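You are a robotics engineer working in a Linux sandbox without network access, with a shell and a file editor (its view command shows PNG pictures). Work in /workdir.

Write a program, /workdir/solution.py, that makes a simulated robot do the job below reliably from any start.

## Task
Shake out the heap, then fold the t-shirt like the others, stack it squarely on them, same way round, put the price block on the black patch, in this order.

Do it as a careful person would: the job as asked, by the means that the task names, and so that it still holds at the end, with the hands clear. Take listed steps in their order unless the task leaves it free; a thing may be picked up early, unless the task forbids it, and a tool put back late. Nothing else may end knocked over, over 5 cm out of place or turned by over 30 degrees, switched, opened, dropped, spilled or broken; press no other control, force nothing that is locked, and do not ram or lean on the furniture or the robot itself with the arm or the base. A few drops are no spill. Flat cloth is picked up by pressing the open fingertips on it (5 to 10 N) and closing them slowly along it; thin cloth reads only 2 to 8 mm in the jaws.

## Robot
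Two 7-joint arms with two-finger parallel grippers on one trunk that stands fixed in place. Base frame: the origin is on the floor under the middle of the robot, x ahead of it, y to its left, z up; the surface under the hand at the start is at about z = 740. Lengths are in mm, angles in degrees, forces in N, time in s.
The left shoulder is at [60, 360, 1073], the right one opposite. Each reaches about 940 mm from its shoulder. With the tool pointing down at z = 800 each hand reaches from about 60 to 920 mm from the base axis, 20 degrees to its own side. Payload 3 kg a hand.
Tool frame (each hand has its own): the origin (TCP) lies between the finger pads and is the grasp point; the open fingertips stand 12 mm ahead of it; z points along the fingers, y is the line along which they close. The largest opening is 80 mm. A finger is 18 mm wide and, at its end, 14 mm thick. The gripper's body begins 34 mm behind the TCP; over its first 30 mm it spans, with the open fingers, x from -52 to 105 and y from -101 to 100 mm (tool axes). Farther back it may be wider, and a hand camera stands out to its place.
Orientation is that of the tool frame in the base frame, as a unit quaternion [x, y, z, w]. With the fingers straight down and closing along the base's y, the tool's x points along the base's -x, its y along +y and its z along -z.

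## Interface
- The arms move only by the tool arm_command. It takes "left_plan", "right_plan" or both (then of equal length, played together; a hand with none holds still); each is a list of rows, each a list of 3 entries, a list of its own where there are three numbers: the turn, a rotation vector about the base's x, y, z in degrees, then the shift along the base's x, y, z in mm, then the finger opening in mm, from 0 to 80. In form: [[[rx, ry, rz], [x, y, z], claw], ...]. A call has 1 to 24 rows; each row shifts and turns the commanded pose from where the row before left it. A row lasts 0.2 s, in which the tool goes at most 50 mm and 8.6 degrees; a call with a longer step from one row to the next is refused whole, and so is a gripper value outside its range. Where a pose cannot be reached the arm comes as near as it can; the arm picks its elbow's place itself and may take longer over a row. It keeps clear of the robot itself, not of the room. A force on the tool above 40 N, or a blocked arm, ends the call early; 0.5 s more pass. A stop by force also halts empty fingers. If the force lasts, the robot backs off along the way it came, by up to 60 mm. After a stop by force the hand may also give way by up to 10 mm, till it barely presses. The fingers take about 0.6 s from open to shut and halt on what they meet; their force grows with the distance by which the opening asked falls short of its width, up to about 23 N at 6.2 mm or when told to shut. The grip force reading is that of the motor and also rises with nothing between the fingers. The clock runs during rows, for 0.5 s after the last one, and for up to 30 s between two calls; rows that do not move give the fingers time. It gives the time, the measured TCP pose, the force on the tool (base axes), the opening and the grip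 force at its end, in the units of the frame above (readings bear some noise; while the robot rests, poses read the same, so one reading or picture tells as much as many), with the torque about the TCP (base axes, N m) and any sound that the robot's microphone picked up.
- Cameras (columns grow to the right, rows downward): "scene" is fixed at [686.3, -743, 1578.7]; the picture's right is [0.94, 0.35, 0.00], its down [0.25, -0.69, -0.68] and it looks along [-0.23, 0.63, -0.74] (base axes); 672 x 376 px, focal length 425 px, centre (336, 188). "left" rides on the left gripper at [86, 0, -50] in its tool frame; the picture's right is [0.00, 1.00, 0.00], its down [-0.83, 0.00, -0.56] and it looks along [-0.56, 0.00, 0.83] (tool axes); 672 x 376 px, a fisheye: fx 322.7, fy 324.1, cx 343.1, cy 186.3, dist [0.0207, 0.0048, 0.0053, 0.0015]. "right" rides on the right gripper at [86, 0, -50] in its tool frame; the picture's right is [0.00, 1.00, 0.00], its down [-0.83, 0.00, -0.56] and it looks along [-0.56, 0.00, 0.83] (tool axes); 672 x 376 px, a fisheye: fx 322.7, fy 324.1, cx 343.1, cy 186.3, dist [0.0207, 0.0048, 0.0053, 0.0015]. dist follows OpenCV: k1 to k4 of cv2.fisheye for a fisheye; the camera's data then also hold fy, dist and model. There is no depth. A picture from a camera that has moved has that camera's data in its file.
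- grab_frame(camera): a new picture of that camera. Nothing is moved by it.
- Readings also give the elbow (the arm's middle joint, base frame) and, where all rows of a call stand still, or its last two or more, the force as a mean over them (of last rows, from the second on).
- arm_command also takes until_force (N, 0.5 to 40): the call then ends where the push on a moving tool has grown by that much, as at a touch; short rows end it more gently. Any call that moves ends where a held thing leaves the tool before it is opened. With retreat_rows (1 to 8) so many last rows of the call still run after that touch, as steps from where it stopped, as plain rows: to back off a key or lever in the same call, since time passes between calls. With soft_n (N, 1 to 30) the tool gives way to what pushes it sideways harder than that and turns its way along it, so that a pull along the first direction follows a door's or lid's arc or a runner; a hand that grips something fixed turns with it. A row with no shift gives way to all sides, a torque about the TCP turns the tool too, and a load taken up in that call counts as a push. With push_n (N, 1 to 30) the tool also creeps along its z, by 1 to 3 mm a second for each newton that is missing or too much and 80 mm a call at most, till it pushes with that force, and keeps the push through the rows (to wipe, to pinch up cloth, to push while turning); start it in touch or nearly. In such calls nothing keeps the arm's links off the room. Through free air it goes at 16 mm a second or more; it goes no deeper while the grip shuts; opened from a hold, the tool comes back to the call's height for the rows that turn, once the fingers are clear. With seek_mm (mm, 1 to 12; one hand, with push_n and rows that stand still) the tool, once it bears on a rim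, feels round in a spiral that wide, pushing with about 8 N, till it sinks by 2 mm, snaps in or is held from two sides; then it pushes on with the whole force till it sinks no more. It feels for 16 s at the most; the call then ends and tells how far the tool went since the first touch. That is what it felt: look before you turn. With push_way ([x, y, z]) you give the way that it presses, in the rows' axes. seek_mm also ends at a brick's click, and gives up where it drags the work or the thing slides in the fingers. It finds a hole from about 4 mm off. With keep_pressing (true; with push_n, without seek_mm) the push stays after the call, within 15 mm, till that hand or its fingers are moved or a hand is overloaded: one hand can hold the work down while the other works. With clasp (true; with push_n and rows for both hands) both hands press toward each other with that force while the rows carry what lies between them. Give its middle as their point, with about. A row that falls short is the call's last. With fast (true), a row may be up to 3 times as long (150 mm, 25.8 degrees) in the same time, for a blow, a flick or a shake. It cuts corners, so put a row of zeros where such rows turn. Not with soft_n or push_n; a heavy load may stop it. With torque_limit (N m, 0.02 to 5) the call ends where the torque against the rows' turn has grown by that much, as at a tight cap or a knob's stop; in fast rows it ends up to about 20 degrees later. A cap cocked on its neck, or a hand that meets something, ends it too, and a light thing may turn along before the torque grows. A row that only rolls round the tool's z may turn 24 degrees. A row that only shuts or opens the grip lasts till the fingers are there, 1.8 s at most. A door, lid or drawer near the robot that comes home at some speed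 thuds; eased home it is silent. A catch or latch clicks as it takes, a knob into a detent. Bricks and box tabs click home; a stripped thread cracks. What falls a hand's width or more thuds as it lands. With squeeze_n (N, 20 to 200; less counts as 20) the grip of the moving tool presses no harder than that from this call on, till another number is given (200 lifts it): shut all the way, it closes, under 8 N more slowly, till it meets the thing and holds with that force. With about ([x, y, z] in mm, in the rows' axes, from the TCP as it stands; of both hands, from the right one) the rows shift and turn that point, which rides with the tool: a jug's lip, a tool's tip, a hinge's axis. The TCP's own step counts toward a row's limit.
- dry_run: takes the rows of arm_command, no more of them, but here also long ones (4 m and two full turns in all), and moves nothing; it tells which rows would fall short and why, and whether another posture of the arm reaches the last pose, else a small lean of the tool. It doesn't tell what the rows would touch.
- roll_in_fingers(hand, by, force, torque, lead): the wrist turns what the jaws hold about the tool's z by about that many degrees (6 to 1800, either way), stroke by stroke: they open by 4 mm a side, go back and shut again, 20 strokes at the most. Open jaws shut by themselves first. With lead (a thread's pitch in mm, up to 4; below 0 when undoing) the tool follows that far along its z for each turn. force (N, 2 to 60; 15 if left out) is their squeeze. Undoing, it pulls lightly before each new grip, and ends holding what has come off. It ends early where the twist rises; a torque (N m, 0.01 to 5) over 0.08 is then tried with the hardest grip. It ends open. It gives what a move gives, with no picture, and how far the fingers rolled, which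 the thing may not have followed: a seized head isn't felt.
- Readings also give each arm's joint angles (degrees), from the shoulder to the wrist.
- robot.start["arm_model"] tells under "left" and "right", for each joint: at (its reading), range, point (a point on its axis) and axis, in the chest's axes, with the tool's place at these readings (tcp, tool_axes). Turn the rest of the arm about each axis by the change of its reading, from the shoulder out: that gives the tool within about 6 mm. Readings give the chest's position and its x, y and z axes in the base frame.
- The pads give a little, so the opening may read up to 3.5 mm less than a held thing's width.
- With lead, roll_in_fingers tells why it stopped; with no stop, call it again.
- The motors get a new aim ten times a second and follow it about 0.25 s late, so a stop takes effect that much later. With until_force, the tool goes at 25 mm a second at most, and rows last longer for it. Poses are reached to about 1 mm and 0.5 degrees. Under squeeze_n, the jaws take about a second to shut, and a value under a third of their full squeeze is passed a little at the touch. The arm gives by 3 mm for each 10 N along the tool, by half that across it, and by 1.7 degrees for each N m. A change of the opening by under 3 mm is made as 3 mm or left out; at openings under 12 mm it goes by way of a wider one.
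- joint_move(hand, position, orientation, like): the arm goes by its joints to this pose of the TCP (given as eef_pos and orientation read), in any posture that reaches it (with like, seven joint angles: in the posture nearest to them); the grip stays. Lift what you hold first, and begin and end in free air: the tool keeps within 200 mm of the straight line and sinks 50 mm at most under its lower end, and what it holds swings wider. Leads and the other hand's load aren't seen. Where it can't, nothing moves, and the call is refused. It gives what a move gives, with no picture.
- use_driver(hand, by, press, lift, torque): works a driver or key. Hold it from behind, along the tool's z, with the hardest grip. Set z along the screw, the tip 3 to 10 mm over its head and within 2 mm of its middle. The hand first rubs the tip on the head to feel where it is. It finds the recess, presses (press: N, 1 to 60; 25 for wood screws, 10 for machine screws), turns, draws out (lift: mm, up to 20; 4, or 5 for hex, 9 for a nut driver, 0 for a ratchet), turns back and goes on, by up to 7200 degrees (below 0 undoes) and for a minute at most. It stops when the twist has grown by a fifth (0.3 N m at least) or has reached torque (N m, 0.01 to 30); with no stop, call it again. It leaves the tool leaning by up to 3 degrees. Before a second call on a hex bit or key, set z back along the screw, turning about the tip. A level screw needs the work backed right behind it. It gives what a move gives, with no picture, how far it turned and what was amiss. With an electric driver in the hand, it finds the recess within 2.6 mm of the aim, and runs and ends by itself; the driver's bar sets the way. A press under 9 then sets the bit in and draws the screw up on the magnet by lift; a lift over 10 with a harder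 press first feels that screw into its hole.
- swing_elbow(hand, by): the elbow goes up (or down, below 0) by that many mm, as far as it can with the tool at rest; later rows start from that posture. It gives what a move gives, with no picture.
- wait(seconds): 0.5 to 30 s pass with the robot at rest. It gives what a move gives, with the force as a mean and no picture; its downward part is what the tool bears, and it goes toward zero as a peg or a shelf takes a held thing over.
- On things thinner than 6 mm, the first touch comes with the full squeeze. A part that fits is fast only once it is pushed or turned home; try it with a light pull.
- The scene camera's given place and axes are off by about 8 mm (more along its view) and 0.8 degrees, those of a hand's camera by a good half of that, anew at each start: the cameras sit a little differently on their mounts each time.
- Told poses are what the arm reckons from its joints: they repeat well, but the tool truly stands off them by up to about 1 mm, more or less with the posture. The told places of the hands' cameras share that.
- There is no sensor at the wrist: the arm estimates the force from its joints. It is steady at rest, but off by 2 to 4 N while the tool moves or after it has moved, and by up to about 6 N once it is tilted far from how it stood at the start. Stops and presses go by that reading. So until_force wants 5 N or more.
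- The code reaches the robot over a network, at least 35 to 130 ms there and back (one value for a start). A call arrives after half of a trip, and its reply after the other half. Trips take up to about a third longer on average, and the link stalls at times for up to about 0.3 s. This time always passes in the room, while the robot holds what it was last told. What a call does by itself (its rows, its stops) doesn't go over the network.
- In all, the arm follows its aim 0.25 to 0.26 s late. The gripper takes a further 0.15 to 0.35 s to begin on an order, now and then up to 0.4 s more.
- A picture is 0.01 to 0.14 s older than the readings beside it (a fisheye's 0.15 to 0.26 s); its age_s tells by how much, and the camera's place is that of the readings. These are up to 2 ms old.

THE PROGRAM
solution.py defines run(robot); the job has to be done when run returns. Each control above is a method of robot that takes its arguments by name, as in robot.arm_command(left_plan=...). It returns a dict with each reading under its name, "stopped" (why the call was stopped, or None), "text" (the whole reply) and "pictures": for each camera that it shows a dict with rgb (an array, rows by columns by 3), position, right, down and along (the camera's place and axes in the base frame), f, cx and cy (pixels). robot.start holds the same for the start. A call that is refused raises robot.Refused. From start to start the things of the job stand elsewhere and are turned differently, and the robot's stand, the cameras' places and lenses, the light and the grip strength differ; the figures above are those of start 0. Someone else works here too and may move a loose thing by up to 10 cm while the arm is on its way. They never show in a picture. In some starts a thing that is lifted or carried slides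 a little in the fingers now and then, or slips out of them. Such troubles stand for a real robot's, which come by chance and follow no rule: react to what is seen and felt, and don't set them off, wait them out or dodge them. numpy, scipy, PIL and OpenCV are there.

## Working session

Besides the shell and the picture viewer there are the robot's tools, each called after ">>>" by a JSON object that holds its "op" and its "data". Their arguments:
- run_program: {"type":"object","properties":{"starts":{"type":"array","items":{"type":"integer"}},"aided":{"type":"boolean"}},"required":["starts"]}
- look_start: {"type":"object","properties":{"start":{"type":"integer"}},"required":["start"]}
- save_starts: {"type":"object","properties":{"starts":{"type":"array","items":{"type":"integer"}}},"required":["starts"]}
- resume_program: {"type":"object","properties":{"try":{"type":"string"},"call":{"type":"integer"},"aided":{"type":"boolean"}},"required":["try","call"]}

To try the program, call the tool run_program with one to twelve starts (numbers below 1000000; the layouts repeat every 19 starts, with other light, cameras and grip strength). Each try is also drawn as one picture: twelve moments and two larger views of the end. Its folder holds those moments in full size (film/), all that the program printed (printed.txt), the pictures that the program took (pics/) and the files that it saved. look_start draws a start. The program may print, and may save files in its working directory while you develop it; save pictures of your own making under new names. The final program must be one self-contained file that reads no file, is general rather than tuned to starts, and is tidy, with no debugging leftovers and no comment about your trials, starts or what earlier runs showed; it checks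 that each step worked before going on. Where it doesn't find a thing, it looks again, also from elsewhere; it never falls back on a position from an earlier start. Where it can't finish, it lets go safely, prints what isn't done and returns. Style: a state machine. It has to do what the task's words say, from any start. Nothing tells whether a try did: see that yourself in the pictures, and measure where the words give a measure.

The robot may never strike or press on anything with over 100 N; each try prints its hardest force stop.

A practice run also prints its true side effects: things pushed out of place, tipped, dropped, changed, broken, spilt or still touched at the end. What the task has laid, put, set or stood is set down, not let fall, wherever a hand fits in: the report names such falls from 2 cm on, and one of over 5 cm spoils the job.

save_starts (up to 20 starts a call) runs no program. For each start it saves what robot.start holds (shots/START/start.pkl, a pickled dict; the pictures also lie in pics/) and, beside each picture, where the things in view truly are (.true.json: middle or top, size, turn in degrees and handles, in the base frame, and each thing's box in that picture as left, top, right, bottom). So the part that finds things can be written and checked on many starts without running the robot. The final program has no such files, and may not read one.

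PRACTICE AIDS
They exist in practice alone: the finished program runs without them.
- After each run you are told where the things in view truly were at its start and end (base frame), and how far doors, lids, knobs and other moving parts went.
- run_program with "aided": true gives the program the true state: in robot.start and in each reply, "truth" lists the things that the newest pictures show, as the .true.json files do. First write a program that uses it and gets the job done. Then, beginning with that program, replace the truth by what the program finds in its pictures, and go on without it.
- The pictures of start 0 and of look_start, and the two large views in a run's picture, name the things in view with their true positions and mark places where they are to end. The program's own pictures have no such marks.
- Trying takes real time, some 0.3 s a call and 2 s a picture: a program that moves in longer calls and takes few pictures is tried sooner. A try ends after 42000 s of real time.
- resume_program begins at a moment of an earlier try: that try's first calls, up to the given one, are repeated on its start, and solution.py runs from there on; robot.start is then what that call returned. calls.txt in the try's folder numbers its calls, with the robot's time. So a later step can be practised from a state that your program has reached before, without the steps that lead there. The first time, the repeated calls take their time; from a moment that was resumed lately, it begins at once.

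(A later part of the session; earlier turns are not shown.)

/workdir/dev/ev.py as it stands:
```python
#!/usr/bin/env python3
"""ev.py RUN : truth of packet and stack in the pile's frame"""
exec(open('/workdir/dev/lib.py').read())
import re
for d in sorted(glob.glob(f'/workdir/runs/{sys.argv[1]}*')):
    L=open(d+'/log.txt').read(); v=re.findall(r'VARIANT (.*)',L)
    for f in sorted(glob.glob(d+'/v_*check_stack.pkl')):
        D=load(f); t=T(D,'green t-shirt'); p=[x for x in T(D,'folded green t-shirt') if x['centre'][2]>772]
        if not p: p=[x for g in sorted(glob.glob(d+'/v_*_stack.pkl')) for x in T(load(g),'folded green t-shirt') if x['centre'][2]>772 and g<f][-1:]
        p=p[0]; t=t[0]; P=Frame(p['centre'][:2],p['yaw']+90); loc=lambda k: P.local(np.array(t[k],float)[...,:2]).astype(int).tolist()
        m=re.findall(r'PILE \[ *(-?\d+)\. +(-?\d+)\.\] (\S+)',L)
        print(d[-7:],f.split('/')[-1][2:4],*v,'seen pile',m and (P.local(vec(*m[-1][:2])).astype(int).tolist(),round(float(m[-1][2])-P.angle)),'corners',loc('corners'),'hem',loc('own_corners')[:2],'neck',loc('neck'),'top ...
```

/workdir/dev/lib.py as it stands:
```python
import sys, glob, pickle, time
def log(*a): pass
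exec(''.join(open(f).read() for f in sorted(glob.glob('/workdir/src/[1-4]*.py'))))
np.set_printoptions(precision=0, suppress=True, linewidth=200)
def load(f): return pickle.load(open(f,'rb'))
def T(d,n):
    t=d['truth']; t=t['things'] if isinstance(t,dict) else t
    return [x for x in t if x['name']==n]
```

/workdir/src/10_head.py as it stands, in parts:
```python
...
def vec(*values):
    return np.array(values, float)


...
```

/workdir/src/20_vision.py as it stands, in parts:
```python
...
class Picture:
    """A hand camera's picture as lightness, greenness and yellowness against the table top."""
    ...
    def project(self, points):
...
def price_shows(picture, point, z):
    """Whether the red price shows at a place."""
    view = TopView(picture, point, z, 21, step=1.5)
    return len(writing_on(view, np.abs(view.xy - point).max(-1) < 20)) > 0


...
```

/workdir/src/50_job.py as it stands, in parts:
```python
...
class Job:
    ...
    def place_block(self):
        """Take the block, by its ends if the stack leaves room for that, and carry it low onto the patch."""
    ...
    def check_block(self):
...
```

>>> {"op": "run_program", "data": {"starts": [124,125,126,127,128,129,130,131,132,133,134,135], "aided": true}}

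```text
start 124: the program ran to its end; ended at 841 s after 621 calls; force stops 0; side effects: none; picture: runs/049_start124/film.png
truly, at the start (base frame, mm): green t-shirt middle [646.0, 500.0, 775.0], its own corners (two of the hem, then the upper outer ends) [[610.0, 407.0, 742.0], [672.0, 474.0, 741.0], [745.0, 522.0, 741.0], [545.0, 526.0, 741.0]], the middle of its top edge [667.0, 603.0, 748.0], 22% lying open; price block middle [633.0, -149.0, 755.0], turned -56.0 degrees; black patch top [810.0, -255.0, 754.0], turned -41.0 degrees
truly, at the end (base frame, mm): green t-shirt middle [911.0, -136.0, 806.0], its own corners (two of the hem, then the upper outer ends) [[938.0, -57.0, 802.0], [999.0, -104.0, 801.0], [921.0, -100.0, 802.0], [878.0, -67.0, 804.0]], the middle of its top edge [967.0, -53.0, 794.0], 30% lying open; price block middle [813.0, -247.0, 769.0], turned -39.0 degrees; black patch top [813.0, -249.0, 754.0], turned -40.0 degrees; pine display board middle [890.0, -157.0, 747.0], turned -40.0 degrees; folded green t-shirt middle [921.0, -125.0, 782.0], turned -38.0 degrees; desk lamp middle [736.0, -722.0, 1088.0], turned -135.0 degrees; folded green t-shirt middle [919.0, -115.0, 762.0], turned -41.0 degrees
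Done

start 125: the program ran to its end; ended at 323 s after 237 calls; force stops 0; side effects: none; picture: runs/049_start125/film.png
truly, at the start (base frame, mm): green t-shirt middle [747.0, 156.0, 775.0], its own corners (two of the hem, then the upper outer ends) [[647.0, 149.0, 742.0], [734.0, 122.0, 741.0], [808.0, 75.0, 741.0], [728.0, 258.0, 741.0]], the middle of its top edge [849.0, 179.0, 748.0], 22% lying open; price block middle [296.0, -247.0, 755.0], turned -76.0 degrees; black patch top [383.0, -473.0, 754.0], turned -84.0 degrees; folded green t-shirt middle [548.0, -461.0, 782.0], turned -83.0 degrees; folded green t-shirt middle [553.0, -452.0, 762.0], turned -86.0 degrees; pine display board middle [503.0, -461.0, 747.0], turned -84.0 degrees
truly, at the end (base frame, mm): green t-shirt middle [547.0, -458.0, 807.0], its own corners (two of the hem, then the upper outer ends) [[625.0, -400.0, 798.0], [616.0, -495.0, 800.0], [563.0, -481.0, 798.0], [571.0, -444.0, 801.0]], the middle of its top edge [651.0, -456.0, 794.0], 31% lying open; price block middle [387.0, -470.0, 769.0], turned -85.0 degrees; black patch top [390.0, -472.0, 754.0], turned -85.0 degrees; folded green t-shirt middle [554.0, -460.0, 782.0], turned -83.0 degrees; folded green t-shirt middle [560.0, -452.0, 762.0], turned -86.0 degrees; pine display board middle [509.0, -461.0, 747.0], turned -85.0 degrees
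Done

start 126: the program ran to its end; ended at 728 s after 661 calls; force stops 6, the hardest at 42 N; side effects: none; picture: runs/049_start126/film.png
truly, at the start (base frame, mm): green t-shirt middle [708.0, 174.0, 775.0], its own corners (two of the hem, then the upper outer ends) [[609.0, 186.0, 742.0], [689.0, 143.0, 741.0], [753.0, 83.0, 741.0], [708.0, 278.0, 741.0]], the middle of its top edge [813.0, 179.0, 748.0], 22% lying open; price block middle [370.0, -248.0, 755.0], turned -96.0 degrees; black patch top [404.0, -445.0, 754.0], turned -94.0 degrees; folded green t-shirt middle [568.0, -460.0, 782.0], turned -93.0 degrees; folded green t-shirt middle [574.0, -455.0, 762.0], turned -95.0 degrees; pine display board middle [523.0, -453.0, 747.0], turned -94.0 degrees
truly, at the end (base frame, mm): green t-shirt middle [503.0, 84.0, 764.0], its own corners (two of the hem, then the upper outer ends) [[499.0, 132.0, 742.0], [527.0, 79.0, 754.0], [547.0, 50.0, 741.0], [519.0, 116.0, 749.0]], the middle of its top edge [559.0, 74.0, 742.0], 24% lying open; price block middle [370.0, -248.0, 755.0], turned -96.0 degrees; black patch top [405.0, -438.0, 754.0], turned -73.0 degrees; folded green t-shirt middle [564.0, -393.0, 782.0], turned -72.0 degrees; folded green t-shirt middle [567.0, -383.0, 762.0], turned -74.0 degrees; pine display board middle [520.0, -404.0, 747.0], turned -73.0 degrees
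return_board: stopped in row 3 (right hand): the force on the tool passed its limit at 40 N (the readings are from after the stop); the commanded pose is now the measured one
return_board: stopped in row 3 (right hand): the force on the tool passed its limit at 40 N (the readings are from after the stop); the commanded pose is now the measured one
return_board: stopped in row 3 (right hand): the force on the tool passed its limit at 40 N (the readings are from after the stop); the commanded pose is now the measured one
return_board: stopped in row 3 (right hand): the force on the tool passed its limit at 42 N (the readings are from after the stop); the commanded pose is now the measured one
return_board: stopped in row 2 (right hand): the force on the tool passed its limit at 40 N (the readings are from after the stop); the commanded pose is now the measured one
return_board: stopped in row 3 (right hand): the force on the tool passed its limit at 40 N (the readings are from after the stop); the commanded pose is now the measured one
Not done: shake out the heap
Not done: fold the t-shirt
Not done: stack it on the pile
Not done: put the price block on the patch

start 127: the program ran to its end; ended at 334 s after 263 calls; force stops 0; side effects: none; picture: runs/049_start127/film.png
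truly, at the start (base frame, mm): green t-shirt middle [719.0, 116.0, 775.0], its own corners (two of the hem, then the upper outer ends) [[625.0, 82.0, 742.0], [717.0, 80.0, 741.0], [801.0, 56.0, 741.0], [672.0, 209.0, 741.0]], the middle of its top edge [810.0, 168.0, 748.0], 23% lying open; price block middle [359.0, -289.0, 755.0], turned -106.0 degrees; black patch top [392.0, -460.0, 754.0], turned -91.0 degrees; folded green t-shirt middle [557.0, -467.0, 782.0], turned -90.0 degrees; folded green t-shirt middle [563.0, -462.0, 762.0], turned -92.0 degrees; pine display board middle [512.0, -462.0, 747.0], turned -91.0 degrees
truly, at the end (base frame, mm): green t-shirt middle [548.0, -466.0, 807.0], its own corners (two of the hem, then the upper outer ends) [[612.0, -419.0, 801.0], [616.0, -515.0, 806.0], [584.0, -538.0, 799.0], [572.0, -447.0, 798.0]], the middle of its top edge [648.0, -468.0, 794.0], 30% lying open; price block middle [395.0, -459.0, 769.0], turned -89.0 degrees; black patch top [397.0, -461.0, 754.0], turned -89.0 degrees; folded green t-shirt middle [562.0, -463.0, 782.0], turned -88.0 degrees; folded green t-shirt middle [568.0, -457.0, 762.0], turned -91.0 degrees; pine display board middle [517.0, -459.0, 747.0], turned -89.0 degrees
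place_block: the price block is not in the fingers
Done

start 128: the program ran to its end; ended at 668 s after 644 calls; force stops 29, the hardest at 51 N; side effects: none; picture: runs/049_start128/film.png
truly, at the start (base frame, mm): green t-shirt middle [763.0, 183.0, 775.0], its own corners (two of the hem, then the upper outer ends) [[663.0, 185.0, 742.0], [748.0, 150.0, 741.0], [817.0, 97.0, 741.0], [753.0, 286.0, 741.0]], the middle of its top edge [867.0, 198.0, 748.0], 23% lying open; price block middle [294.0, -251.0, 755.0], turned -108.0 degrees; black patch top [360.0, -447.0, 754.0], turned -94.0 degrees; folded green t-shirt middle [524.0, -461.0, 782.0], turned -93.0 degrees; folded green t-shirt middle [530.0, -457.0, 762.0], turned -95.0 degrees; pine display board middle [479.0, -455.0, 747.0], turned -94.0 degrees
truly, at the end (base frame, mm): green t-shirt middle [505.0, 4.0, 770.0], its own corners (two of the hem, then the upper outer ends) [[502.0, 68.0, 752.0], [445.0, -16.0, 741.0], [565.0, -36.0, 741.0], [521.0, -14.0, 783.0]], the middle of its top edge [541.0, 19.0, 752.0], 17% lying open; price block middle [294.0, -251.0, 755.0], turned -108.0 degrees; black patch top [361.0, -441.0, 754.0], turned -74.0 degrees; folded green t-shirt middle [521.0, -399.0, 782.0], turned -73.0 degrees; folded green t-shirt middle [524.0, -388.0, 762.0], turned -75.0 degrees; pine display board middle [477.0, -409.0, 747.0], turned -74.0 degrees
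 stop); the commanded pose is now the measured one
return_board: stopped in row 3 (right hand): the force on the tool passed its limit at 40 N (the readings are from after the stop); the commanded pose is now the measured one
return_board: stopped in row 3 (right hand): the force on the tool passed its limit at 43 N (the readings are from after the stop); the commanded pose is now the measured one
return_board: stopped in row 3 (right hand): the force on the tool passed its limit at 47 N (the readings are from after the stop); the commanded pose is now the measured one
return_board: stopped in row 3 (right hand): the force on the tool passed its limit at 42 N (the readings are from after the stop); the commanded pose is now the measured one
return_board: stopped in row 3 (right hand): the force on the tool passed its limit at 47 N (the readings are from after the stop); the commanded pose is now the measured one
return_board: stopped in row 3 (right hand): the force on the tool passed its limit at 46 N (the readings are from after the stop); the commanded pose is now the measured one
return_board: stopped in row 3 (right hand): the force on the tool passed its limit at 44 N (the readings are from after the stop); the commanded pose is now the measured one
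return_board: stopped in row 3 (right hand): the force on the tool passed its limit at 40 N (the readings are from after the stop); the commanded pose is now the measured one
return_board: stopped in row 3 (right hand): the force on the tool passed its limit at 40 N (the readings are from after the stop); the commanded pose is now the measured one
return_board: stopped in row 3 (right hand): the force on the tool passed its limit at 42 N (the readings are from after the stop); the commanded pose is now the measured one
return_board: stopped in row 3 (right hand): the force on the tool passed its limit at 40 N (the readings are from after the stop); the commanded pose is now the measured one
return_board: stopped in row 3 (right hand): the force on the tool passed its limit at 47 N (the readings are from after the stop); the commanded pose is now the measured one
return_board: stopped in row 2 (right hand): the force on the tool passed its limit at 40 N (the readings are from after the stop); the commanded pose is now the measured one
Not done: slide the board back to its place
Not done: shake out the heap
Not done: fold the t-shirt
Not done: stack it on the pile
Not done: put the price block on the patch

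start 129: the program ran to its end; ended at 379 s after 308 calls; force stops 0; side effects: none; picture: runs/049_start129/film.png
truly, at the start (base frame, mm): green t-shirt middle [654.0, 406.0, 775.0], its own corners (two of the hem, then the upper outer ends) [[594.0, 326.0, 742.0], [671.0, 374.0, 741.0], [755.0, 400.0, 741.0], [563.0, 458.0, 741.0]], the middle of its top edge [701.0, 500.0, 748.0], 23% lying open; price block middle [647.0, -201.0, 755.0], turned -23.0 degrees; black patch top [827.0, -314.0, 754.0], turned -35.0 degrees
truly, at the end (base frame, mm): green t-shirt middle [921.0, -167.0, 805.0], its own corners (two of the hem, then the upper outer ends) [[926.0, -73.0, 800.0], [1006.0, -126.0, 800.0], [965.0, -179.0, 802.0], [917.0, -136.0, 802.0]], the middle of its top edge [969.0, -79.0, 794.0], 30% lying open; price block middle [827.0, -302.0, 769.0], turned -32.0 degrees; black patch top [831.0, -302.0, 754.0], turned -32.0 degrees; pine display board middle [895.0, -200.0, 747.0], turned -32.0 degrees; folded green t-shirt middle [921.0, -164.0, 782.0], turned -31.0 degrees; folded green t-shirt middle [917.0, -154.0, 762.0], turned -33.0 degrees
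Done

start 130: the program ran to its end; ended at 852 s after 674 calls; force stops 2, the hardest at 40 N; side effects: stall board was pushed out of place; picture: runs/049_start130/film.png
truly, at the start (base frame, mm): green t-shirt middle [713.0, -103.0, 775.0], its own corners (two of the hem, then the upper outer ends) [[622.0, -144.0, 742.0], [713.0, -139.0, 741.0], [798.0, -157.0, 741.0], [659.0, -14.0, 741.0]], the middle of its top edge [800.0, -44.0, 748.0], 23% lying open; price block middle [294.0, -484.0, 755.0], turned -96.0 degrees; black patch top [345.0, -668.0, 754.0], turned -90.0 degrees; desk lamp middle [-40.0, -981.0, 1088.0], turned -180.0 degrees; desk lamp switch middle [-86.0, -1053.0, 882.0], slid to -0.0 (shut 0.0, open 2.0)
truly, at the end (base frame, mm): green t-shirt middle [516.0, -125.0, 766.0], its own corners (two of the hem, then the upper outer ends) [[473.0, -43.0, 742.0], [451.0, -132.0, 742.0], [563.0, -178.0, 741.0], [516.0, -111.0, 774.0]], the middle of its top edge [557.0, -103.0, 750.0], 21% lying open; price block middle [294.0, -484.0, 755.0], turned -96.0 degrees; black patch top [349.0, -665.0, 754.0], turned -64.0 degrees; folded green t-shirt middle [498.0, -594.0, 782.0], turned -62.0 degrees; folded green t-shirt middle [499.0, -586.0, 762.0], turned -65.0 degrees; pine display board middle [457.0, -612.0, 747.0], turned -64.0 degrees
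truly, parts that move: desk lamp switch slides from 0 (shut) to 2 (open) mm: -0 at the start, -0 to -0 on the way, -0 at the end
return_board: stopped in row 2 (right hand): the force on the tool passed its limit at 40 N (the readings are from after the stop); the commanded pose is now the measured one
return_board: stopped in row 4 (right hand): the force on the tool passed its limit at 40 N (the readings are from after the stop); the commanded pose is now the measured one
Not done: shake out the heap
Not done: fold the t-shirt
Not done: stack it on the pile
Not done: put the price block on the patch

start 131: the program ran to its end; ended at 361 s after 280 calls; force stops 0; side effects: none; picture: runs/049_start131/film.png
truly, at the start (base frame, mm): green t-shirt middle [649.0, 357.0, 775.0], its own corners (two of the hem, then the upper outer ends) [[629.0, 259.0, 742.0], [678.0, 336.0, 741.0], [743.0, 395.0, 741.0], [545.0, 366.0, 741.0]], the middle of its top edge [653.0, 462.0, 748.0], 22% lying open; price block middle [640.0, -222.0, 755.0], turned -42.0 degrees; black patch top [793.0, -296.0, 754.0], turned -47.0 degrees
truly, at the end (base frame, mm): green t-shirt middle [916.0, -185.0, 805.0], its own corners (two of the hem, then the upper outer ends) [[943.0, -94.0, 801.0], [997.0, -165.0, 802.0], [961.0, -194.0, 803.0], [920.0, -185.0, 802.0]], the middle of its top edge [977.0, -102.0, 794.0], 31% lying open; price block middle [792.0, -289.0, 769.0], turned -47.0 degrees; black patch top [796.0, -287.0, 754.0], turned -47.0 degrees; pine display board middle [884.0, -205.0, 747.0], turned -47.0 degrees; folded green t-shirt middle [920.0, -176.0, 782.0], turned -46.0 degrees; folded green t-shirt middle [920.0, -169.0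, 762.0], turned -48.0 degrees
Done

start 132: the program ran to its end; ended at 1021 s after 734 calls; force stops 0; side effects: none; picture: runs/049_start132/film.png
truly, at the start (base frame, mm): green t-shirt middle [644.0, 549.0, 775.0], its own corners (two of the hem, then the upper outer ends) [[594.0, 463.0, 742.0], [665.0, 520.0, 741.0], [745.0, 555.0, 741.0], [549.0, 590.0, 741.0]], the middle of its top edge [681.0, 647.0, 748.0], 23% lying open; price block middle [629.0, -55.0, 755.0], turned -34.0 degrees; black patch top [764.0, -170.0, 754.0], turned -49.0 degrees
truly, at the end (base frame, mm): green t-shirt middle [888.0, -68.0, 807.0], its own corners (two of the hem, then the upper outer ends) [[902.0, 45.0, 801.0], [962.0, -66.0, 798.0], [936.0, -53.0, 807.0], [917.0, -61.0, 818.0]], the middle of its top edge [959.0, 8.0, 794.0], 29% lying open; price block middle [764.0, -165.0, 769.0], turned -47.0 degrees; black patch top [766.0, -163.0, 754.0], turned -48.0 degrees; desk lamp middle [736.0, -651.0, 1088.0], turned -135.0 degrees; desk lamp switch middle [754.0, -735.0, 882.0], slid to -0.0 (shut 0.0, open 2.0); pine display board middle [855.0, -83.0, 747.0], turned -48.0 degrees; top left craft chest drawer middle [656.0, -700.0, 693.0], slid to 0.0 (shut 0.0, open 343.0); folded green t-shirt middle [891.0, -56.0, 782.0], turned -47.0 degrees
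truly, parts that move: desk lamp switch slides from 0 (shut) to 2 (open) mm: -0 at the start, -0 to -0 on the way, -0 at the end; top left craft chest drawer slides from 0 (shut) to 343 (open) mm: 0 at the start, 0 to 0 on the way, 0 at the end
stack: a hand did not get to its place
draw_out: stopped in row 8 (left hand): the held thing left the tool; the commanded pose is now the measured one
Done

start 133: the program ran to its end; ended at 682 s after 501 calls; force stops 0; side effects: none; picture: runs/049_start133/film.png
truly, at the start (base frame, mm): green t-shirt middle [748.0, 158.0, 775.0], its own corners (two of the hem, then the upper outer ends) [[649.0, 172.0, 742.0], [728.0, 127.0, 741.0], [791.0, 67.0, 741.0], [750.0, 262.0, 741.0]], the middle of its top edge [853.0, 161.0, 748.0], 23% lying open; price block middle [343.0, -235.0, 755.0], turned -92.0 degrees; black patch top [413.0, -411.0, 754.0], turned -90.0 degrees; folded green t-shirt middle [578.0, -416.0, 782.0], turned -89.0 degrees; folded green t-shirt middle [584.0, -411.0, 762.0], turned -92.0 degrees; pine display board middle [533.0, -412.0, 747.0], turned -90.0 degrees
truly, at the end (base frame, mm): green t-shirt middle [579.0, -415.0, 805.0], its own corners (two of the hem, then the upper outer ends) [[662.0, -351.0, 798.0], [648.0, -482.0, 797.0], [634.0, -469.0, 809.0], [610.0, -436.0, 811.0]], the middle of its top edge [683.0, -413.0, 792.0], 30% lying open; price block middle [413.0, -410.0, 769.0], turned -90.0 degrees; black patch top [417.0, -410.0, 754.0], turned -89.0 degrees; folded green t-shirt middle [581.0, -412.0, 782.0], turned -88.0 degrees; folded green t-shirt middle [588.0, -406.0, 762.0], turned -91.0 degrees; pine display board middle [537.0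, -408.0, 747.0], turned -89.0 degrees
Done

start 134: the program ran to its end; ended at 346 s after 290 calls; force stops 0; side effects: none; picture: runs/049_start134/film.png
truly, at the start (base frame, mm): green t-shirt middle [677.0, 442.0, 775.0], its own corners (two of the hem, then the upper outer ends) [[641.0, 349.0, 742.0], [703.0, 416.0, 741.0], [776.0, 464.0, 741.0], [577.0, 467.0, 741.0]], the middle of its top edge [698.0, 545.0, 748.0], 23% lying open; price block middle [630.0, -193.0, 755.0], turned -63.0 degrees; black patch top [780.0, -320.0, 754.0], turned -46.0 degrees; folded green t-shirt middle [901.0, -207.0, 782.0], turned -44.0 degrees; pine display board middle [866.0, -236.0, 747.0], turned -46.0 degrees; folded green t-shirt middle [902.0, -199.0, 762.0], turned -47.0 degrees
truly, at the end (base frame, mm): green t-shirt middle [889.0, -194.0, 805.0], its own corners (two of the hem, then the upper outer ends) [[891.0, -82.0, 799.0], [1004.0, -200.0, 801.0], [909.0, -192.0, 798.0], [900.0, -175.0, 800.0]], the middle of its top edge [950.0, -116.0, 794.0], 31% lying open; price block middle [777.0, -309.0, 769.0], turned -42.0 degrees; black patch top [782.0, -308.0, 754.0], turned -41.0 degrees; pine display board middle [861.0, -218.0, 747.0], turned -41.0 degrees; folded green t-shirt middle [894.0, -186.0, 782.0], turned -40.0 degrees; folded green t-shirt middle [893.0, -177.0, 762.0], turned -43.0 degrees
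Done

start 135: the program ran to its end; ended at 330 s after 238 calls; force stops 0; side effects: none; picture: runs/049_start135/film.png
truly, at the start (base frame, mm): green t-shirt middle [664.0, 80.0, 775.0], its own corners (two of the hem, then the upper outer ends) [[580.0, 27.0, 742.0], [669.0, 44.0, 741.0], [756.0, 38.0, 741.0], [599.0, 161.0, 741.0]], the middle of its top edge [743.0, 150.0, 748.0], 23% lying open; price block middle [315.0, -329.0, 755.0], turned -98.0 degrees; black patch top [336.0, -526.0, 754.0], turned -98.0 degrees; folded green t-shirt middle [499.0, -553.0, 782.0], turned -97.0 degrees; folded green t-shirt middle [504.0, -549.0, 762.0], turned -99.0 degrees; pine display board middle [455.0, -543.0, 747.0], turned -98.0 degrees
truly, at the end (base frame, mm): green t-shirt middle [503.0, -551.0, 806.0], its own corners (two of the hem, then the upper outer ends) [[590.0, -518.0, 801.0], [555.0, -596.0, 805.0], [552.0, -582.0, 802.0], [500.0, -525.0, 811.0]], the middle of its top edge [604.0, -564.0, 793.0], 29% lying open; price block middle [342.0, -524.0, 769.0], turned -99.0 degrees; black patch top [344.0, -526.0, 754.0], turned -98.0 degrees; folded green t-shirt middle [507.0, -553.0, 782.0], turned -97.0 degrees; folded green t-shirt middle [512.0, -549.0, 762.0], turned -100.0 degrees; pine display board middle [463.0, -543.0, 747.0], turned -98.0 degrees
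Done
```

```bash
cd /workdir && for s in 124 125 126 127 128 129 130 131 132 133 134 135; do echo "--- $s $(grep -c '== shake_out' runs/049_start$s/log.txt) shakes $(grep -c '== draw_out' runs/049_start$s/log.txt) draws"; grep -E "VARIANT|ASIDE|^STACK|== take_off|TROUBLE|PACKET" runs/049_start$s/log.txt | cut -c1-120 | uniq | head -12; done; python3 dev/ev.py 049; python3 dev/st.py /tmp/s49.png 049
```

```text
--- 124 5 shakes 3 draws
VARIANT 1
PACKET [503. 268.] -29 186 179 fill 0.89 neck [-80.  -7.]
PACKET [504. 267.] -29 186 179 fill 0.9 neck [-80.  -5.]
ASIDE -8.8
STACK [-97. -82.] [91. 96.] print 3436 [-54.   2.] neck [71. 12.]
== take_off (after call 210)
PACKET [508. 268.] -30 185 196 fill 0.87 neck [-82.  -1.]
PACKET [508. 268.] -30 185 196 fill 0.87 neck [-82.  -3.]
ASIDE 6.0
STACK [-100.  -94.] [86. 94.] print 3516 [-58.  -0.] neck [70.  9.]
--- 125 1 shakes 1 draws
VARIANT 0
PACKET [464. -15.] -3 190 186 fill 0.92 neck [-84.  -3.]
PACKET [464. -15.] -4 190 186 fill 0.92 neck [-83.  -5.]
ASIDE 0.3
STACK [-104.  -90.] [100.  99.] print 3964 [-52.   6.] neck [85. -7.]
--- 126 1 shakes 1 draws
VARIANT 1
PACKET [493.  29.] -1 193 173 fill 0.92 neck [-82.   3.]
PACKET [494.  28.] -1 193 172 fill 0.92 neck [-83.   3.]
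ASIDE -2.6
STACK [-100.  -82.] [104.  98.] print 3884 [-57.   7.] neck [82. 19.]
== take_off (after call 203)
TROUBLE stopped in row 3 (right hand): the force on the tool passed its limit at 40 N (the readings are from after the s
TROUBLE stopped in row 3 (right hand): the force on the tool passed its limit at 42 N (the readings are from after the s
TROUBLE stopped in row 2 (right hand): the force on the tool passed its limit at 40 N (the readings are from after the s
TROUBLE stopped in row 3 (right hand): the force on the tool passed its limit at 40 N (the readings are from after the s
--- 127 2 shakes 1 draws
VARIANT 0
PACKET [528.   8.] 1 188 175 fill 0.92 neck [-82.  -3.]
PACKET [529.   7.] 1 188 174 fill 0.93 neck [-82.  -3.]
ASIDE -6.2
STACK [-106.  -92.] [91. 87.] print 3772 [-58.   3.] neck [74. -9.]
TROUBLE the price block is not in the fingers
--- 128 1 shakes 1 draws
VARIANT 1
PACKET [485. -47.] 0 196 172 fill 0.93 neck [-85.  -1.]
PACKET [485. -45.] 0 196 172 fill 0.92 neck [-86.  -5.]
ASIDE 0.7
STACK [-99. -95.] [100. 101.] print 4076 [-52.   2.] neck [85. 12.]
== take_off (after call 185)
TROUBLE stopped in row 3 (right hand): the force on the tool passed its limit at 41 N (the readings are from after the s
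TROUBLE stopped in row 3 (right hand): the force on the tool passed its limit at 42 N (the readings are from after the s
TROUBLE stopped in row 3 (right hand): the force on the tool passed its limit at 46 N (the readings are from after the s
TROUBLE stopped in row 3 (right hand): the force on the tool passed its limit at 40 N (the readings are from after the s
TROUBLE stopped in row 3 (right hand): the force on the tool passed its limit at 45 N (the readings are from after the s
TROUBLE stopped in row 3 (right hand): the force on the tool passed its limit at 42 N (the readings are from after the s
--- 129 2 shakes 1 draws
VARIANT 0
PACKET [522. 231.] -25 185 178 fill 0.89 neck [-78.   3.]
PACKET [523. 231.] -25 185 179 fill 0.89 neck [-78.   3.]
ASIDE -4.0
STACK [-96. -88.] [92. 91.] print 3808 [-48.   2.] neck [80. -0.]
--- 130 2 shakes 1 draws
VARIANT 1
PACKET [ 522. -187.] 24 190 178 fill 0.92 neck [-82.  -1.]
PACKET [ 523. -186.] 24 188 178 fill 0.93 neck [-82.  -1.]
ASIDE -5.5
STACK [-97. -89.] [99. 91.] print 3636 [-51.   2.] neck [86. -3.]
== take_off (after call 209)
TROUBLE stopped in row 2 (right hand): the force on the tool passed its limit at 40 N (the readings are from after the s
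TROUBLE stopped in row 4 (right hand): the force on the tool passed its limit at 40 N (the readings are from after the s
--- 131 1 shakes 1 draws
VARIANT 0
PACKET [518. 212.] -22 196 185 fill 0.88 neck [-82.   3.]
PACKET [518. 211.] -21 196 184 fill 0.88 neck [-82.   3.]
ASIDE -0.8
STACK [-103.  -93.] [95. 97.] print 4096 [-56.   4.] neck [76. 13.]
--- 132 6 shakes 6 draws
VARIANT 1
PACKET [487. 376.] -36 192 200 fill 0.86 neck [-84.  -5.]
PACKET [486. 376.] -36 192 200 fill 0.86 neck [-84.  -3.]
ASIDE 0.2
TROUBLE a hand did not get to its place
PACKET [494. 340.] -6 136 203 fill 0.8 neck [-53. -21.]
== take_off (after call 226)
TROUBLE stopped in row 8 (left hand): the held thing left the tool; the commanded pose is now the measured one
PACKET [475. 336.] -29 194 193 fill 0.88 neck [-85.   5.]
PACKET [474. 339.] -29 194 193 fill 0.88 neck [-86.   5.]
ASIDE 10.0
STACK [-100.  -99.] [97. 95.] print 4224 [-42.  -6.] neck [83.  1.]
--- 133 4 shakes 3 draws
VARIANT 1
PACKET [527.   5.] -1 189 178 fill 0.92 neck [-82.  -7.]
ASIDE -0.3
STACK [-95. -89.] [105.  95.] print 3352 [-45.   2.] neck [90. -7.]
== take_off (after call 192)
PACKET [532. -10.] 2 191 178 fill 0.92 neck [-81.   3.]
PACKET [532.  -8.] 1 189 178 fill 0.92 neck [-81.   1.]
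ASIDE -1.0
STACK [-96. -94.] [104.  94.] print 3464 [-47.  -0.] neck [89. -3.]
--- 134 1 shakes 1 draws
VARIANT 0
PACKET [516. 249.] -31 194 195 fill 0.87 neck [-82.   1.]
PACKET [515. 250.] -30 194 195 fill 0.87 neck [-82.   3.]
ASIDE 0.2
STACK [-106. -101.] [ 91. 106.] print 4016 [-56.   1.] neck [75.  4.]
--- 135 1 shakes 1 draws
VARIANT 0
PACKET [493. -45.] 2 188 172 fill 0.91 neck [-79.  -5.]
PACKET [496. -45.] 0 186 172 fill 0.92 neck [-81.  -7.]
ASIDE -2.7
STACK [-91. -89.] [102.  94.] print 3728 [-50.  -3.] neck [86.  3.]
tart124 41 1 seen pile ([-13, 7], 5) corners [[-89, -83], [91, -71], [60, 104], [-93, 82]] hem [[62, 42], [75, -48]] neck [84, 12] top 826 mid [-11, 0]
tart124 89 1 seen pile ([-1, -1], 1) corners [[-86, -96], [77, -88], [71, 92], [-101, 79]] hem [[63, 28], [64, -48]] neck [85, 9] top 828 mid [-15, 0]
tart125 38 0 seen pile ([0, 0], 0) corners [[-89, 88], [-95, -87], [84, -90], [89, 88]] hem [[76, 51], [56, -42]] neck [95, -7] top 829 mid [-7, 3]
tart126 41 1 seen pile ([1, 1], -2) corners [[-94, 75], [-93, -70], [92, -79], [75, 97]] hem [[65, 35], [66, -31]] neck [91, 14] top 825 mid [-7, 4]
tart127 40 0 seen pile ([0, 0], -1) corners [[-104, -78], [75, -91], [83, 76], [-91, 88]] hem [[50, 41], [51, -54]] neck [84, -9] top 831 mid [-15, -3]
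tart128 38 1 seen pile ([3, 0], 0) corners [[-93, 73], [-88, -79], [102, -64], [71, 106]] hem [[70, 34], [59, -42]] neck [95, 18] top 828 mid [-5, 0]
tart129 44 0 seen pile ([-1, 0], 0) corners [[-87, -86], [86, -92], [86, 87], [-88, 77]] hem [[79, 41], [74, -53]] neck [97, 1] top 825 mid [-3, -1]
tart130 42 1 seen pile ([1, 1], -1) corners [[-91, 85], [-90, -84], [92, -86], [95, 71]] hem [[60, 36], [66, -46]] neck [97, -3] top 829 mid [-7, 1]
tart131 42 0 seen pile ([2, -3], 1) corners [[-90, -93], [95, -67], [71, 96], [-94, 79]] hem [[73, 43], [63, -45]] neck [92, 12] top 824 mid [-9, -3]
tart132 98 1 seen pile ([0, -1], 1) corners [[-91, -95], [85, -82], [83, 92], [-91, 74]] hem [[76, 66], [45, -54]] neck [92, 1] top 830 mid [-10, -6]
tart133 39 1 seen pile ([-2, -19], 4) corners [[-87, 83], [-89, -87], [88, -92], [92, 87]] hem [[75, 31], [70, -52]] neck [99, -8] top 824 mid [-3, 0]
tart133 79 1 seen pile ([0, -1], -1) corners [[-88, 79], [-90, -88], [93, -89], [92, 89]] hem [[83, 58], [63, -73]] neck [102, -4] top 825 mid [-2, -3]
tart134 42 0 seen pile ([0, 0], 0) corners [[-87, -96], [85, -92], [71, 95], [-90, 87]] hem [[77, 69], [60, -93]] neck [88, 2] top 822 mid [-8, -1]
tart135 39 0 seen pile ([0, 0], 0) corners [[-90, 83], [-84, -83], [97, -83], [74, 95]] hem [[77, 45], [53, -36]] neck [97, 1] top 825 mid [-4, 1]
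```

View /tmp/s49.png

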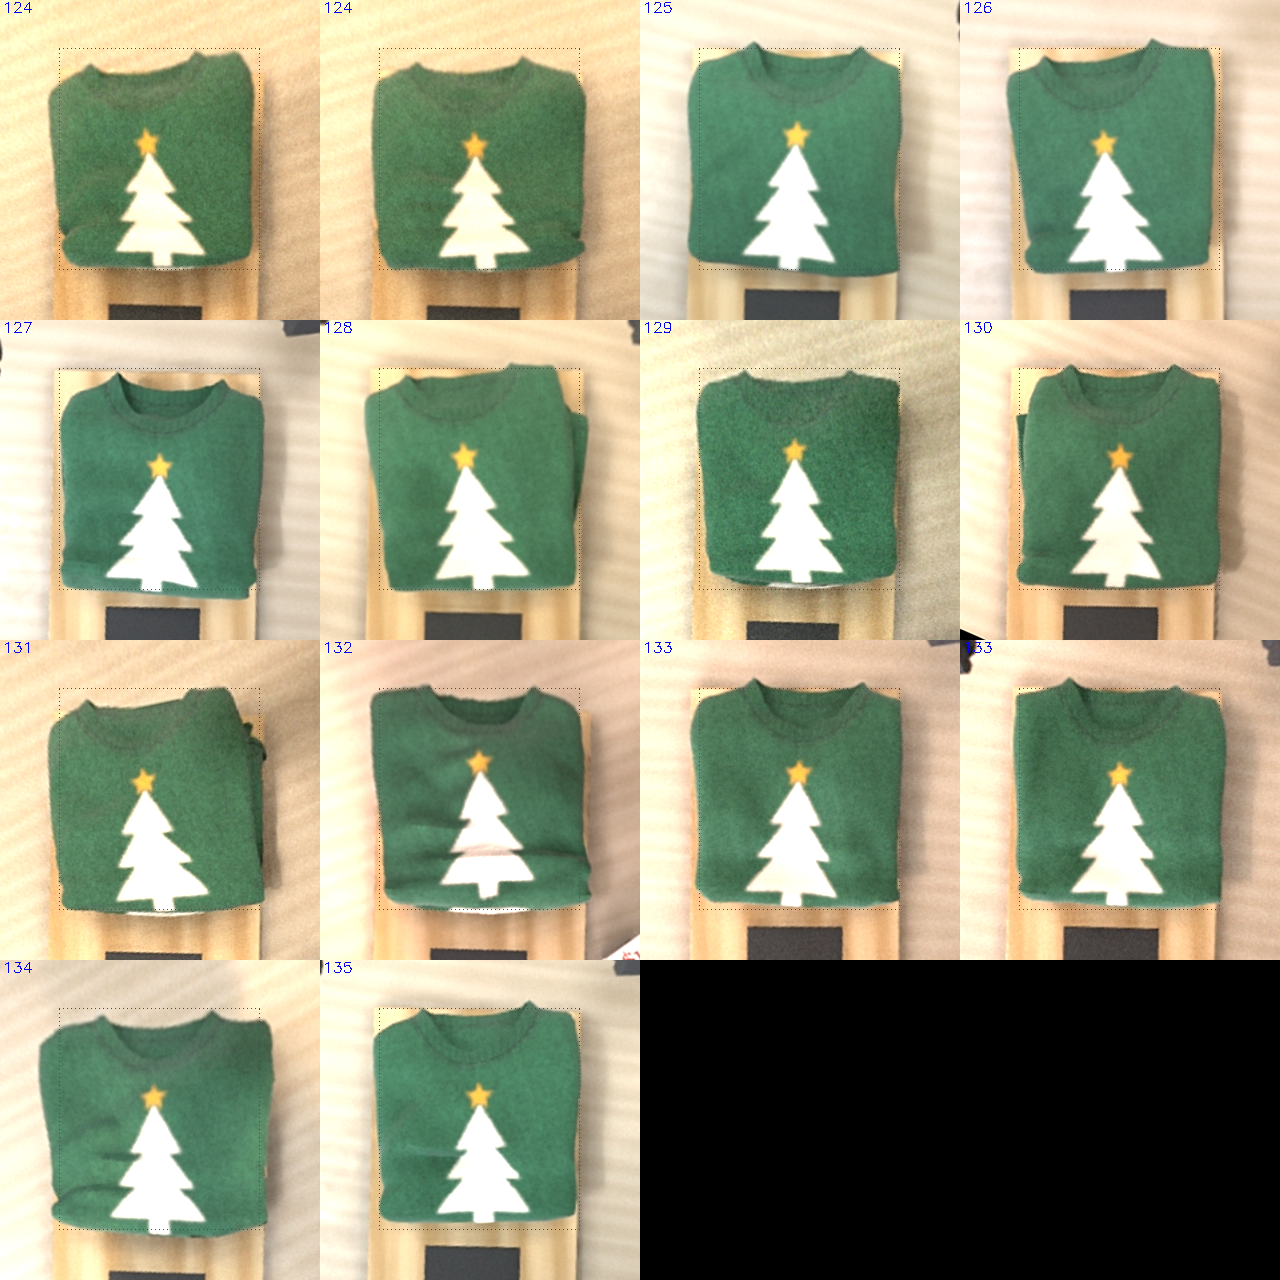

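```bash
cd /workdir && grep -n "" runs/049_start132/log.txt | sed -n '/== stack/,/== \(check_stack\|find_packet\)/p' | grep -v " pic " | cut -c1-330; echo; grep -E "^(HOME|SLIDE|BOARD)" runs/049_start126/log.txt | head -14;  echo; grep -E "^(HOME|SLIDE|BOARD)" runs/049_start133/log.txt | head -30; echo; sed -n '/== place_block/,$p' runs/049_start127/log.txt | grep -v " pic " | cut -c1-170 | head -14
```

```text
164:== stack (after call 193)
165:#195 [1245s 276] stack/see_pile/look |l [510,675,940] Fz0.8 w79.9 q[-30,10,-5,126,1,43,-1] Ey435 |r [612,92,1057] Fz0.2 w79.9 q[36,40,6,60,-3,89,2] Ey-197
167:PILE [673. 135.] 18.9
168:#198 [1249s 279] stack/see_packet/see_cloth/look |l [510,675,940] Fz0.0 w79.9 q[-30,10,-5,126,2,44,-1] Ey435 |r [429,273,1039] Fz0.0 w79.9 q[51,38,13,69,-8,75,4] Ey-149
170:PACKET [486. 376.] -36 192 200 fill 0.86 neck [-84.  -3.]
171:ASIDE 0.2
172:#201 [1258s 286] stack/pinch_side_by_side/pinch |l [612,417,888] Fz-1.4 w40.0 q[-28,23,22,117,-3,53,-132] Ey424 |r [484,241,890] Fz-0.7 w40.0 q[45,46,12,78,-6,57,3] Ey-147
173:#203 [1259s 287] stack/pinch_side_by_side/pinch |l [599,399,868] Fz0.9 w40.0 q[-27,23,22,121,-3,49,-130] Ey421 |r [498,260,868] Fz-0.4 w40.0 q[46,53,11,69,-6,59,3] Ey-131
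175:#206 [1303s 291] stack/pinch_side_by_side/pinch |l [599,398,759] Fz3.3 w6.1 q[-24,37,18,118,-8,38,-128] Ey440 |r [500,260,761] Fz3.0 w6.8 q[47,64,10,65,-7,51,2] Ey-116
176:#207 DRY stack right hand would fall short: row 13, 18 (row 13: the arm would meet the other arm; short by 20.0 mm and 2.0 degrees; another posture of the arm reaches the last pose)
177:#208 [1385s 296] stack |l [490,472,1019] Fz-0.2 w6.1 q[-122,32,109,136,-24,65,-118] Ey525 |r [381,338,1016] Fz-0.2 w6.8 q[58,41,11,69,-10,64,14] Ey-125
178:      >> right hand out of reach, approached as far as the arm can: row 13 (row 13: the arm would meet the other arm; short by 20.0 mm and 2.0 degrees)
179:#210 [1420s 298] stack |l [616,434,1011] Fz1.4 w5.8 q[-97,20,88,132,-17,34,-107] Ey479 |r [548,294,1007] Fz-2.1 w6.5 q[52,43,4,71,-19,47,-4] Ey-138
180:TROUBLE a hand did not get to its place
181:#212 [1460s 301] let_go/carry_back |l [565,390,851] Fz0.0 w5.8 q[-58,26,52,135,-37,34,-87] Ey482 |r [496,250,850] Fz-2.4 w6.5 q[48,52,10,73,-10,56,-9] Ey-129
182:#214 [1561s 307] let_go/set_down |l [566,390,768] Fz4.0 w5.8 q[-47,37,37,130,-50,28,-78] Ey501 |r [496,251,770] Fz4.2 w6.5 q[48,60,9,70,-10,50,-9] Ey-116
183:      >> stopped in row 23 (left hand): the force on the tool changed by as much as was asked; the commanded pose now lies on the row's line, as far along as the tool got
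184:#216 [1612s 309] let_go |l [566,390,770] Fz1.5 w69.8 q[-47,36,38,130,-49,28,-78] Ey501 |r [496,250,769] Fz-0.1 w70.6 q[48,60,9,70,-10,50,-9] Ey-116
185:#218 [1630s 311] let_go |l [564,390,876] Fz-0.9 w69.8 q[-63,22,58,135,-32,37,-90] Ey473 |r [496,250,879] Fz-2.4 w70.6 q[47,49,10,73,-9,59,-10] Ey-135
186:== find_packet (after call 218)
510:== stack (after call 632)
511:#634 [4303s 907] stack/see_pile/look |l [510,675,939] Fz1.4 w79.9 q[-50,11,15,126,-4,44,3] Ey452 |r [630,81,1060] Fz-1.0 w79.9 q[40,41,-4,59,3,88,-1] Ey-191
513:PILE [703. 132.] 21.3
514:#637 [4306s 910] stack/see_packet/see_cloth/look |l [510,676,941] Fz0.4 w79.9 q[-50,11,15,126,-4,43,3] Ey451 |r [428,260,1033] Fz-1.8 w79.9 q[58,38,2,68,-1,79,1] Ey-139
516:PACKET [474. 339.] -29 194 193 fill 0.88 neck [-86.   5.]
517:ASIDE 10.0
518:#640 [4311s 916] stack/pinch_side_by_side/pinch |l [580,374,868] Fz1.3 w40.0 q[-44,24,41,126,-10,46,-115] Ey450 |r [499,231,866] Fz-0.8 w40.0 q[50,47,3,78,2,56,-10] Ey-135
520:#643 [4389s 924] stack/pinch_side_by_side/pinch |l [581,375,759] Fz3.9 w5.8 q[-37,38,31,123,-20,36,-111] Ey477 |r [499,233,760] Fz3.5 w7.9 q[51,59,2,74,4,48,-12] Ey-114
521:#645 [4460s 931] stack |l [643,281,1023] Fz0.7 w5.4 q[-28,5,36,125,4,38,-77] Ey363 |r [671,122,1020] Fz-0.8 w7.6 q[36,37,3,76,0,53,-61] Ey-207
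522:#647 [4485s 933] stack |l [782,255,1014] Fz0.7 w5.4 q[-10,25,19,106,-30,21,-39] Ey370 |r [845,95,1012] Fz-1.8 w7.6 q[28,59,4,52,-2,26,-82] Ey-209
524:
525:#650 [4533s 938] stack |l [606,184,815] Fz3.5 w5.4 q[-4,29,16,130,-38,6,-22] Ey353 |r [667,27,815] Fz1.1 w7.6 q[26,44,6,97,1,26,-82] Ey-227
527:
528:#653 [4569s 941] stack/release |l [592,178,892] Fz0.4 w20.5 q[-31,23,48,130,-14,28,-43] Ey399 |r [652,21,892] Fz-2.0 w19.4 q[24,39,9,90,2,51,-82] Ey-241
529:== check_stack (after call 653)

BOARD [ 404. -443.] -4.2 -67 272 58
SLIDE [ 404. -443.] -4 -> [ 444. -446.] -4 push
BOARD [ 438. -446.] -5.2 -96 273 65
SLIDE [ 438. -446.] -5 -> [ 480. -240.] 1 push
BOARD [ 448. -239.] 0.0 2 66 17
HOME [ 29. 214.] 4.4
SLIDE [ 449. -241.] 0 -> [ 489. -245.] 0 push
HOME [ 63. 215.] 4.4
SLIDE [ 483. -244.] 0 -> [ 444. -447.] -4 drag
HOME [32. 83.] 22.1
SLIDE [ 448. -409.] 18 -> [ 404. -444.] -4 drag
HOME [-0. 56.] 21.5
SLIDE [ 413. -432.] 17 -> [ 404. -444.] -4 drag
HOME [-2. 56.] 21.8

BOARD [ 413. -411.] 0.0 -30 214 41
SLIDE [ 413. -411.] 0 -> [ 453. -411.] 0 push
BOARD [ 449. -410.] 0.0 -54 213 59
SLIDE [ 449. -410.] 0 -> [ 460. -270.] 0 push
BOARD [ 448. -271.] 0.0 28 74 45
HOME [ 34. 139.] 0.0
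SLIDE [ 447. -271.] 0 -> [ 453. -410.] 0 drag
HOME [40. 32.] 4.8
SLIDE [ 453. -388.] 5 -> [ 413. -410.] 0 drag
HOME [ 5. 16.] 5.2
BOARD [ 419. -403.] 4.8 -7 178 38
SLIDE [ 419. -403.] 5 -> [ 459. -403.] 5 push
BOARD [ 453. -405.] 4.2 -34 184 55
SLIDE [ 453. -405.] 4 -> [ 460. -300.] 4 push
BOARD [ 445. -301.] 3.6 19 82 34
HOME [ 33. 117.] 3.8
SLIDE [ 446. -301.] 4 -> [ 453. -410.] 0 push
HOME [37.  1.] 0.0
SLIDE [ 450. -409.] 0 -> [ 413. -410.] 0 drag
HOME [4. 0.] 0.0

== place_block (after call 221)
#223 [1710s 301] place_block/see_block/search/look |l [607,419,940] Fz0.0 w79.5 q[-24,11,18,126,-4,43,3] Ey392 |r [393,-277,936] Fz1.2 w79.8 q[0,-7,14,146,2,68,-1] Ey-340
#226 [1712s 303] place_block |r [359,-289,890] Fz0.5 w79.8 q[-1,-19,16,168,9,36,23] Ey-336
#229 [1714s 304] place_block |r [357,-288,810] Fz0.8 w79.8 q[-5,1,18,168,-1,17,30] Ey-342
#231 [1717s 306] place_block |r [360,-288,769] Fz0.8 w79.8 q[0,12,9,166,-16,8,41] Ey-347
#233 [1719s 308] place_block |r [360,-288,769] Fz0.7 w39.8 q[0,12,9,166,-16,8,41] Ey-347
TROUBLE the price block is not in the fingers
#235 [1720s 309] let_go |r [359,-288,880] Fz0.3 w39.8 q[-4,-16,20,168,11,33,22] Ey-330
== place_block (after call 235)
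#237 [1722s 311] place_block/see_block/search/look |l [607,419,940] Fz0.3 w79.5 q[-24,11,18,126,-5,44,3] Ey393 |r [393,-279,937] Fz0.7 w79.8 q[-4,-7,17,146,2,68,-2] Ey-33
#240 [1726s 313] place_block |r [412,-283,890] Fz0.7 w79.8 q[-6,-11,20,163,8,28,30] Ey-334
#243 [1728s 314] place_block |r [413,-282,810] Fz0.7 w79.8 q[-8,7,18,162,-10,12,43] Ey-351
#245 [1731s 317] place_block |r [413,-284,760] Fz0.5 w79.8 q[2,18,4,159,-22,3,52] Ey-346
#247 [1733s 318] place_block |r [413,-284,760] Fz0.4 w50.2 q[2,18,4,159,-22,3,52] Ey-346
```

```bash
cd /workdir && python3 dev/pk.py /tmp/p49.png 049; python3 - <<'EOF'
exec(open('/workdir/dev/lib.py').read())
for f in sorted(glob.glob('/workdir/runs/049_start127/v_*place_block.pkl')):
    D=load(f); print(f[-22:], [x['centre'] for x in T(D,'price block')], price_shows(Picture(D['pic'],D['mount']), vec(359,-289), 770))
EOF
```

```text
7/v_44_place_block.pkl [[359.0, -289.0, 755.0]] True
7/v_45_place_block.pkl [[359.0, -289.0, 755.0]] True
7/v_46_place_block.pkl [[416.0, -285.0, 755.0]] False
7/v_47_place_block.pkl [[416.0, -285.0, 755.0]] False
```

View /tmp/p49.png

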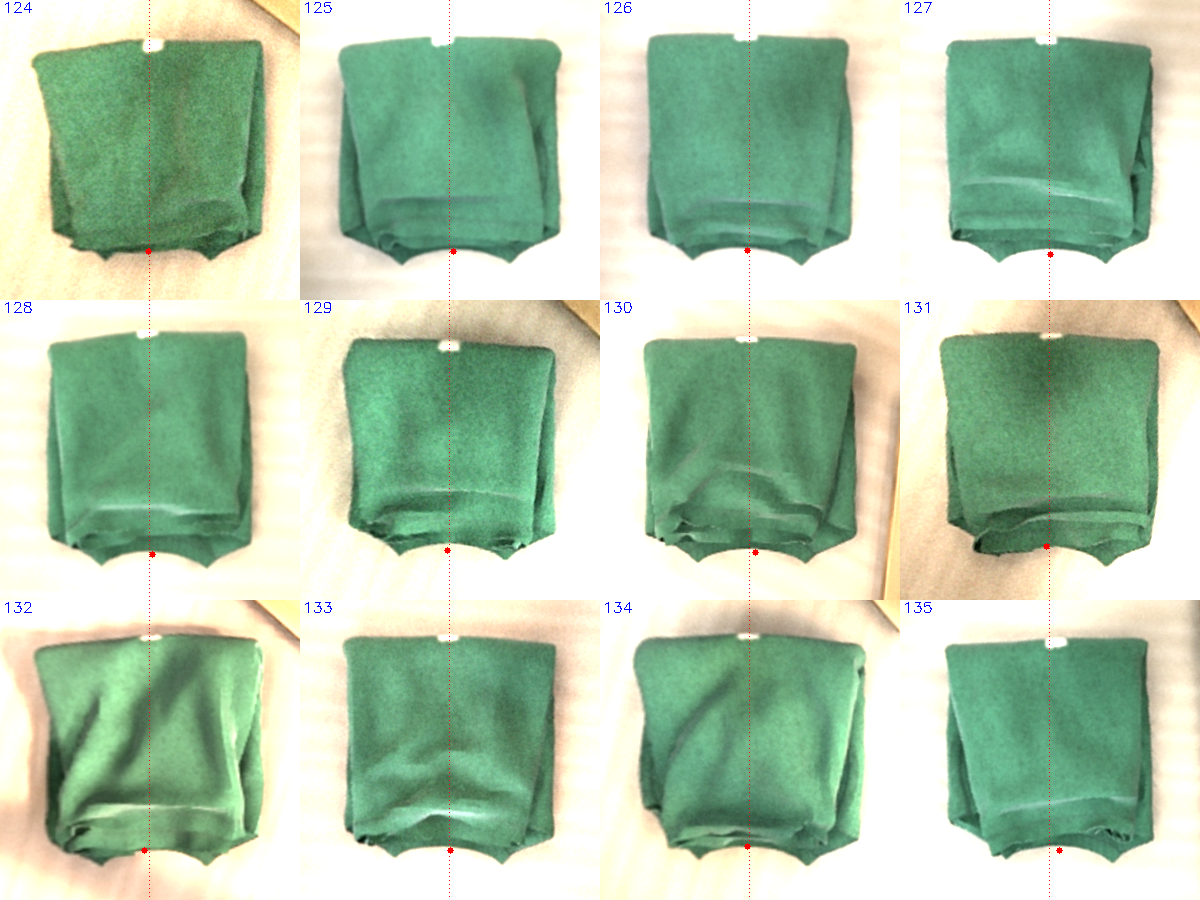

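```bash
cd /workdir && ls runs/049_start134/film runs/049_start134/pics | head -24; python3 - <<'EOF'
exec(open('/workdir/dev/lib.py').read())
ims=[]
for s in (124,125,127,129,131,132,133,134,135):
    f=sorted(glob.glob(f'/workdir/runs/049_start{s}/v_*check_block.pkl'),key=lambda f:int(f.split('v_')[1].split('_')[0]))[-1]; D=load(f); P=Picture(D['pic'],D['mount']); c=np.array(T(D,'green t-shirt')[0]['centre'])
    u,v=P.project(c[None]); im=cv2.getRectSubPix(np.ascontiguousarray(D['pic']['rgb'][...,::-1]),(300,300),(float(u[0]),float(v[0]))); im=cv2.resize(im,(400,400),interpolation=cv2.INTER_CUBIC); cv2.putText(im,str(s),(2,14),0,.5,(255,0,0)); ims.append(im)
cv2.imwrite('/tmp/a.png',np.vstack([np.hstack(ims[i:i+3]) for i in (0,3,6)]))
EOF
```

```text
runs/049_start134/film:
00_0s.png
01_19s.png
02_43s.png
03_65s.png
04_88s.png
05_114s.png
06_138s.png
07_180s.png
08_219s.png
09_261s.png
10_307s.png
11_346s.png

runs/049_start134/pics:
000_left.json
000_left.png
000_right.json
000_right.png
000_scene.json
000_scene.png
003_left.json
003_left.png
004_right.json
```

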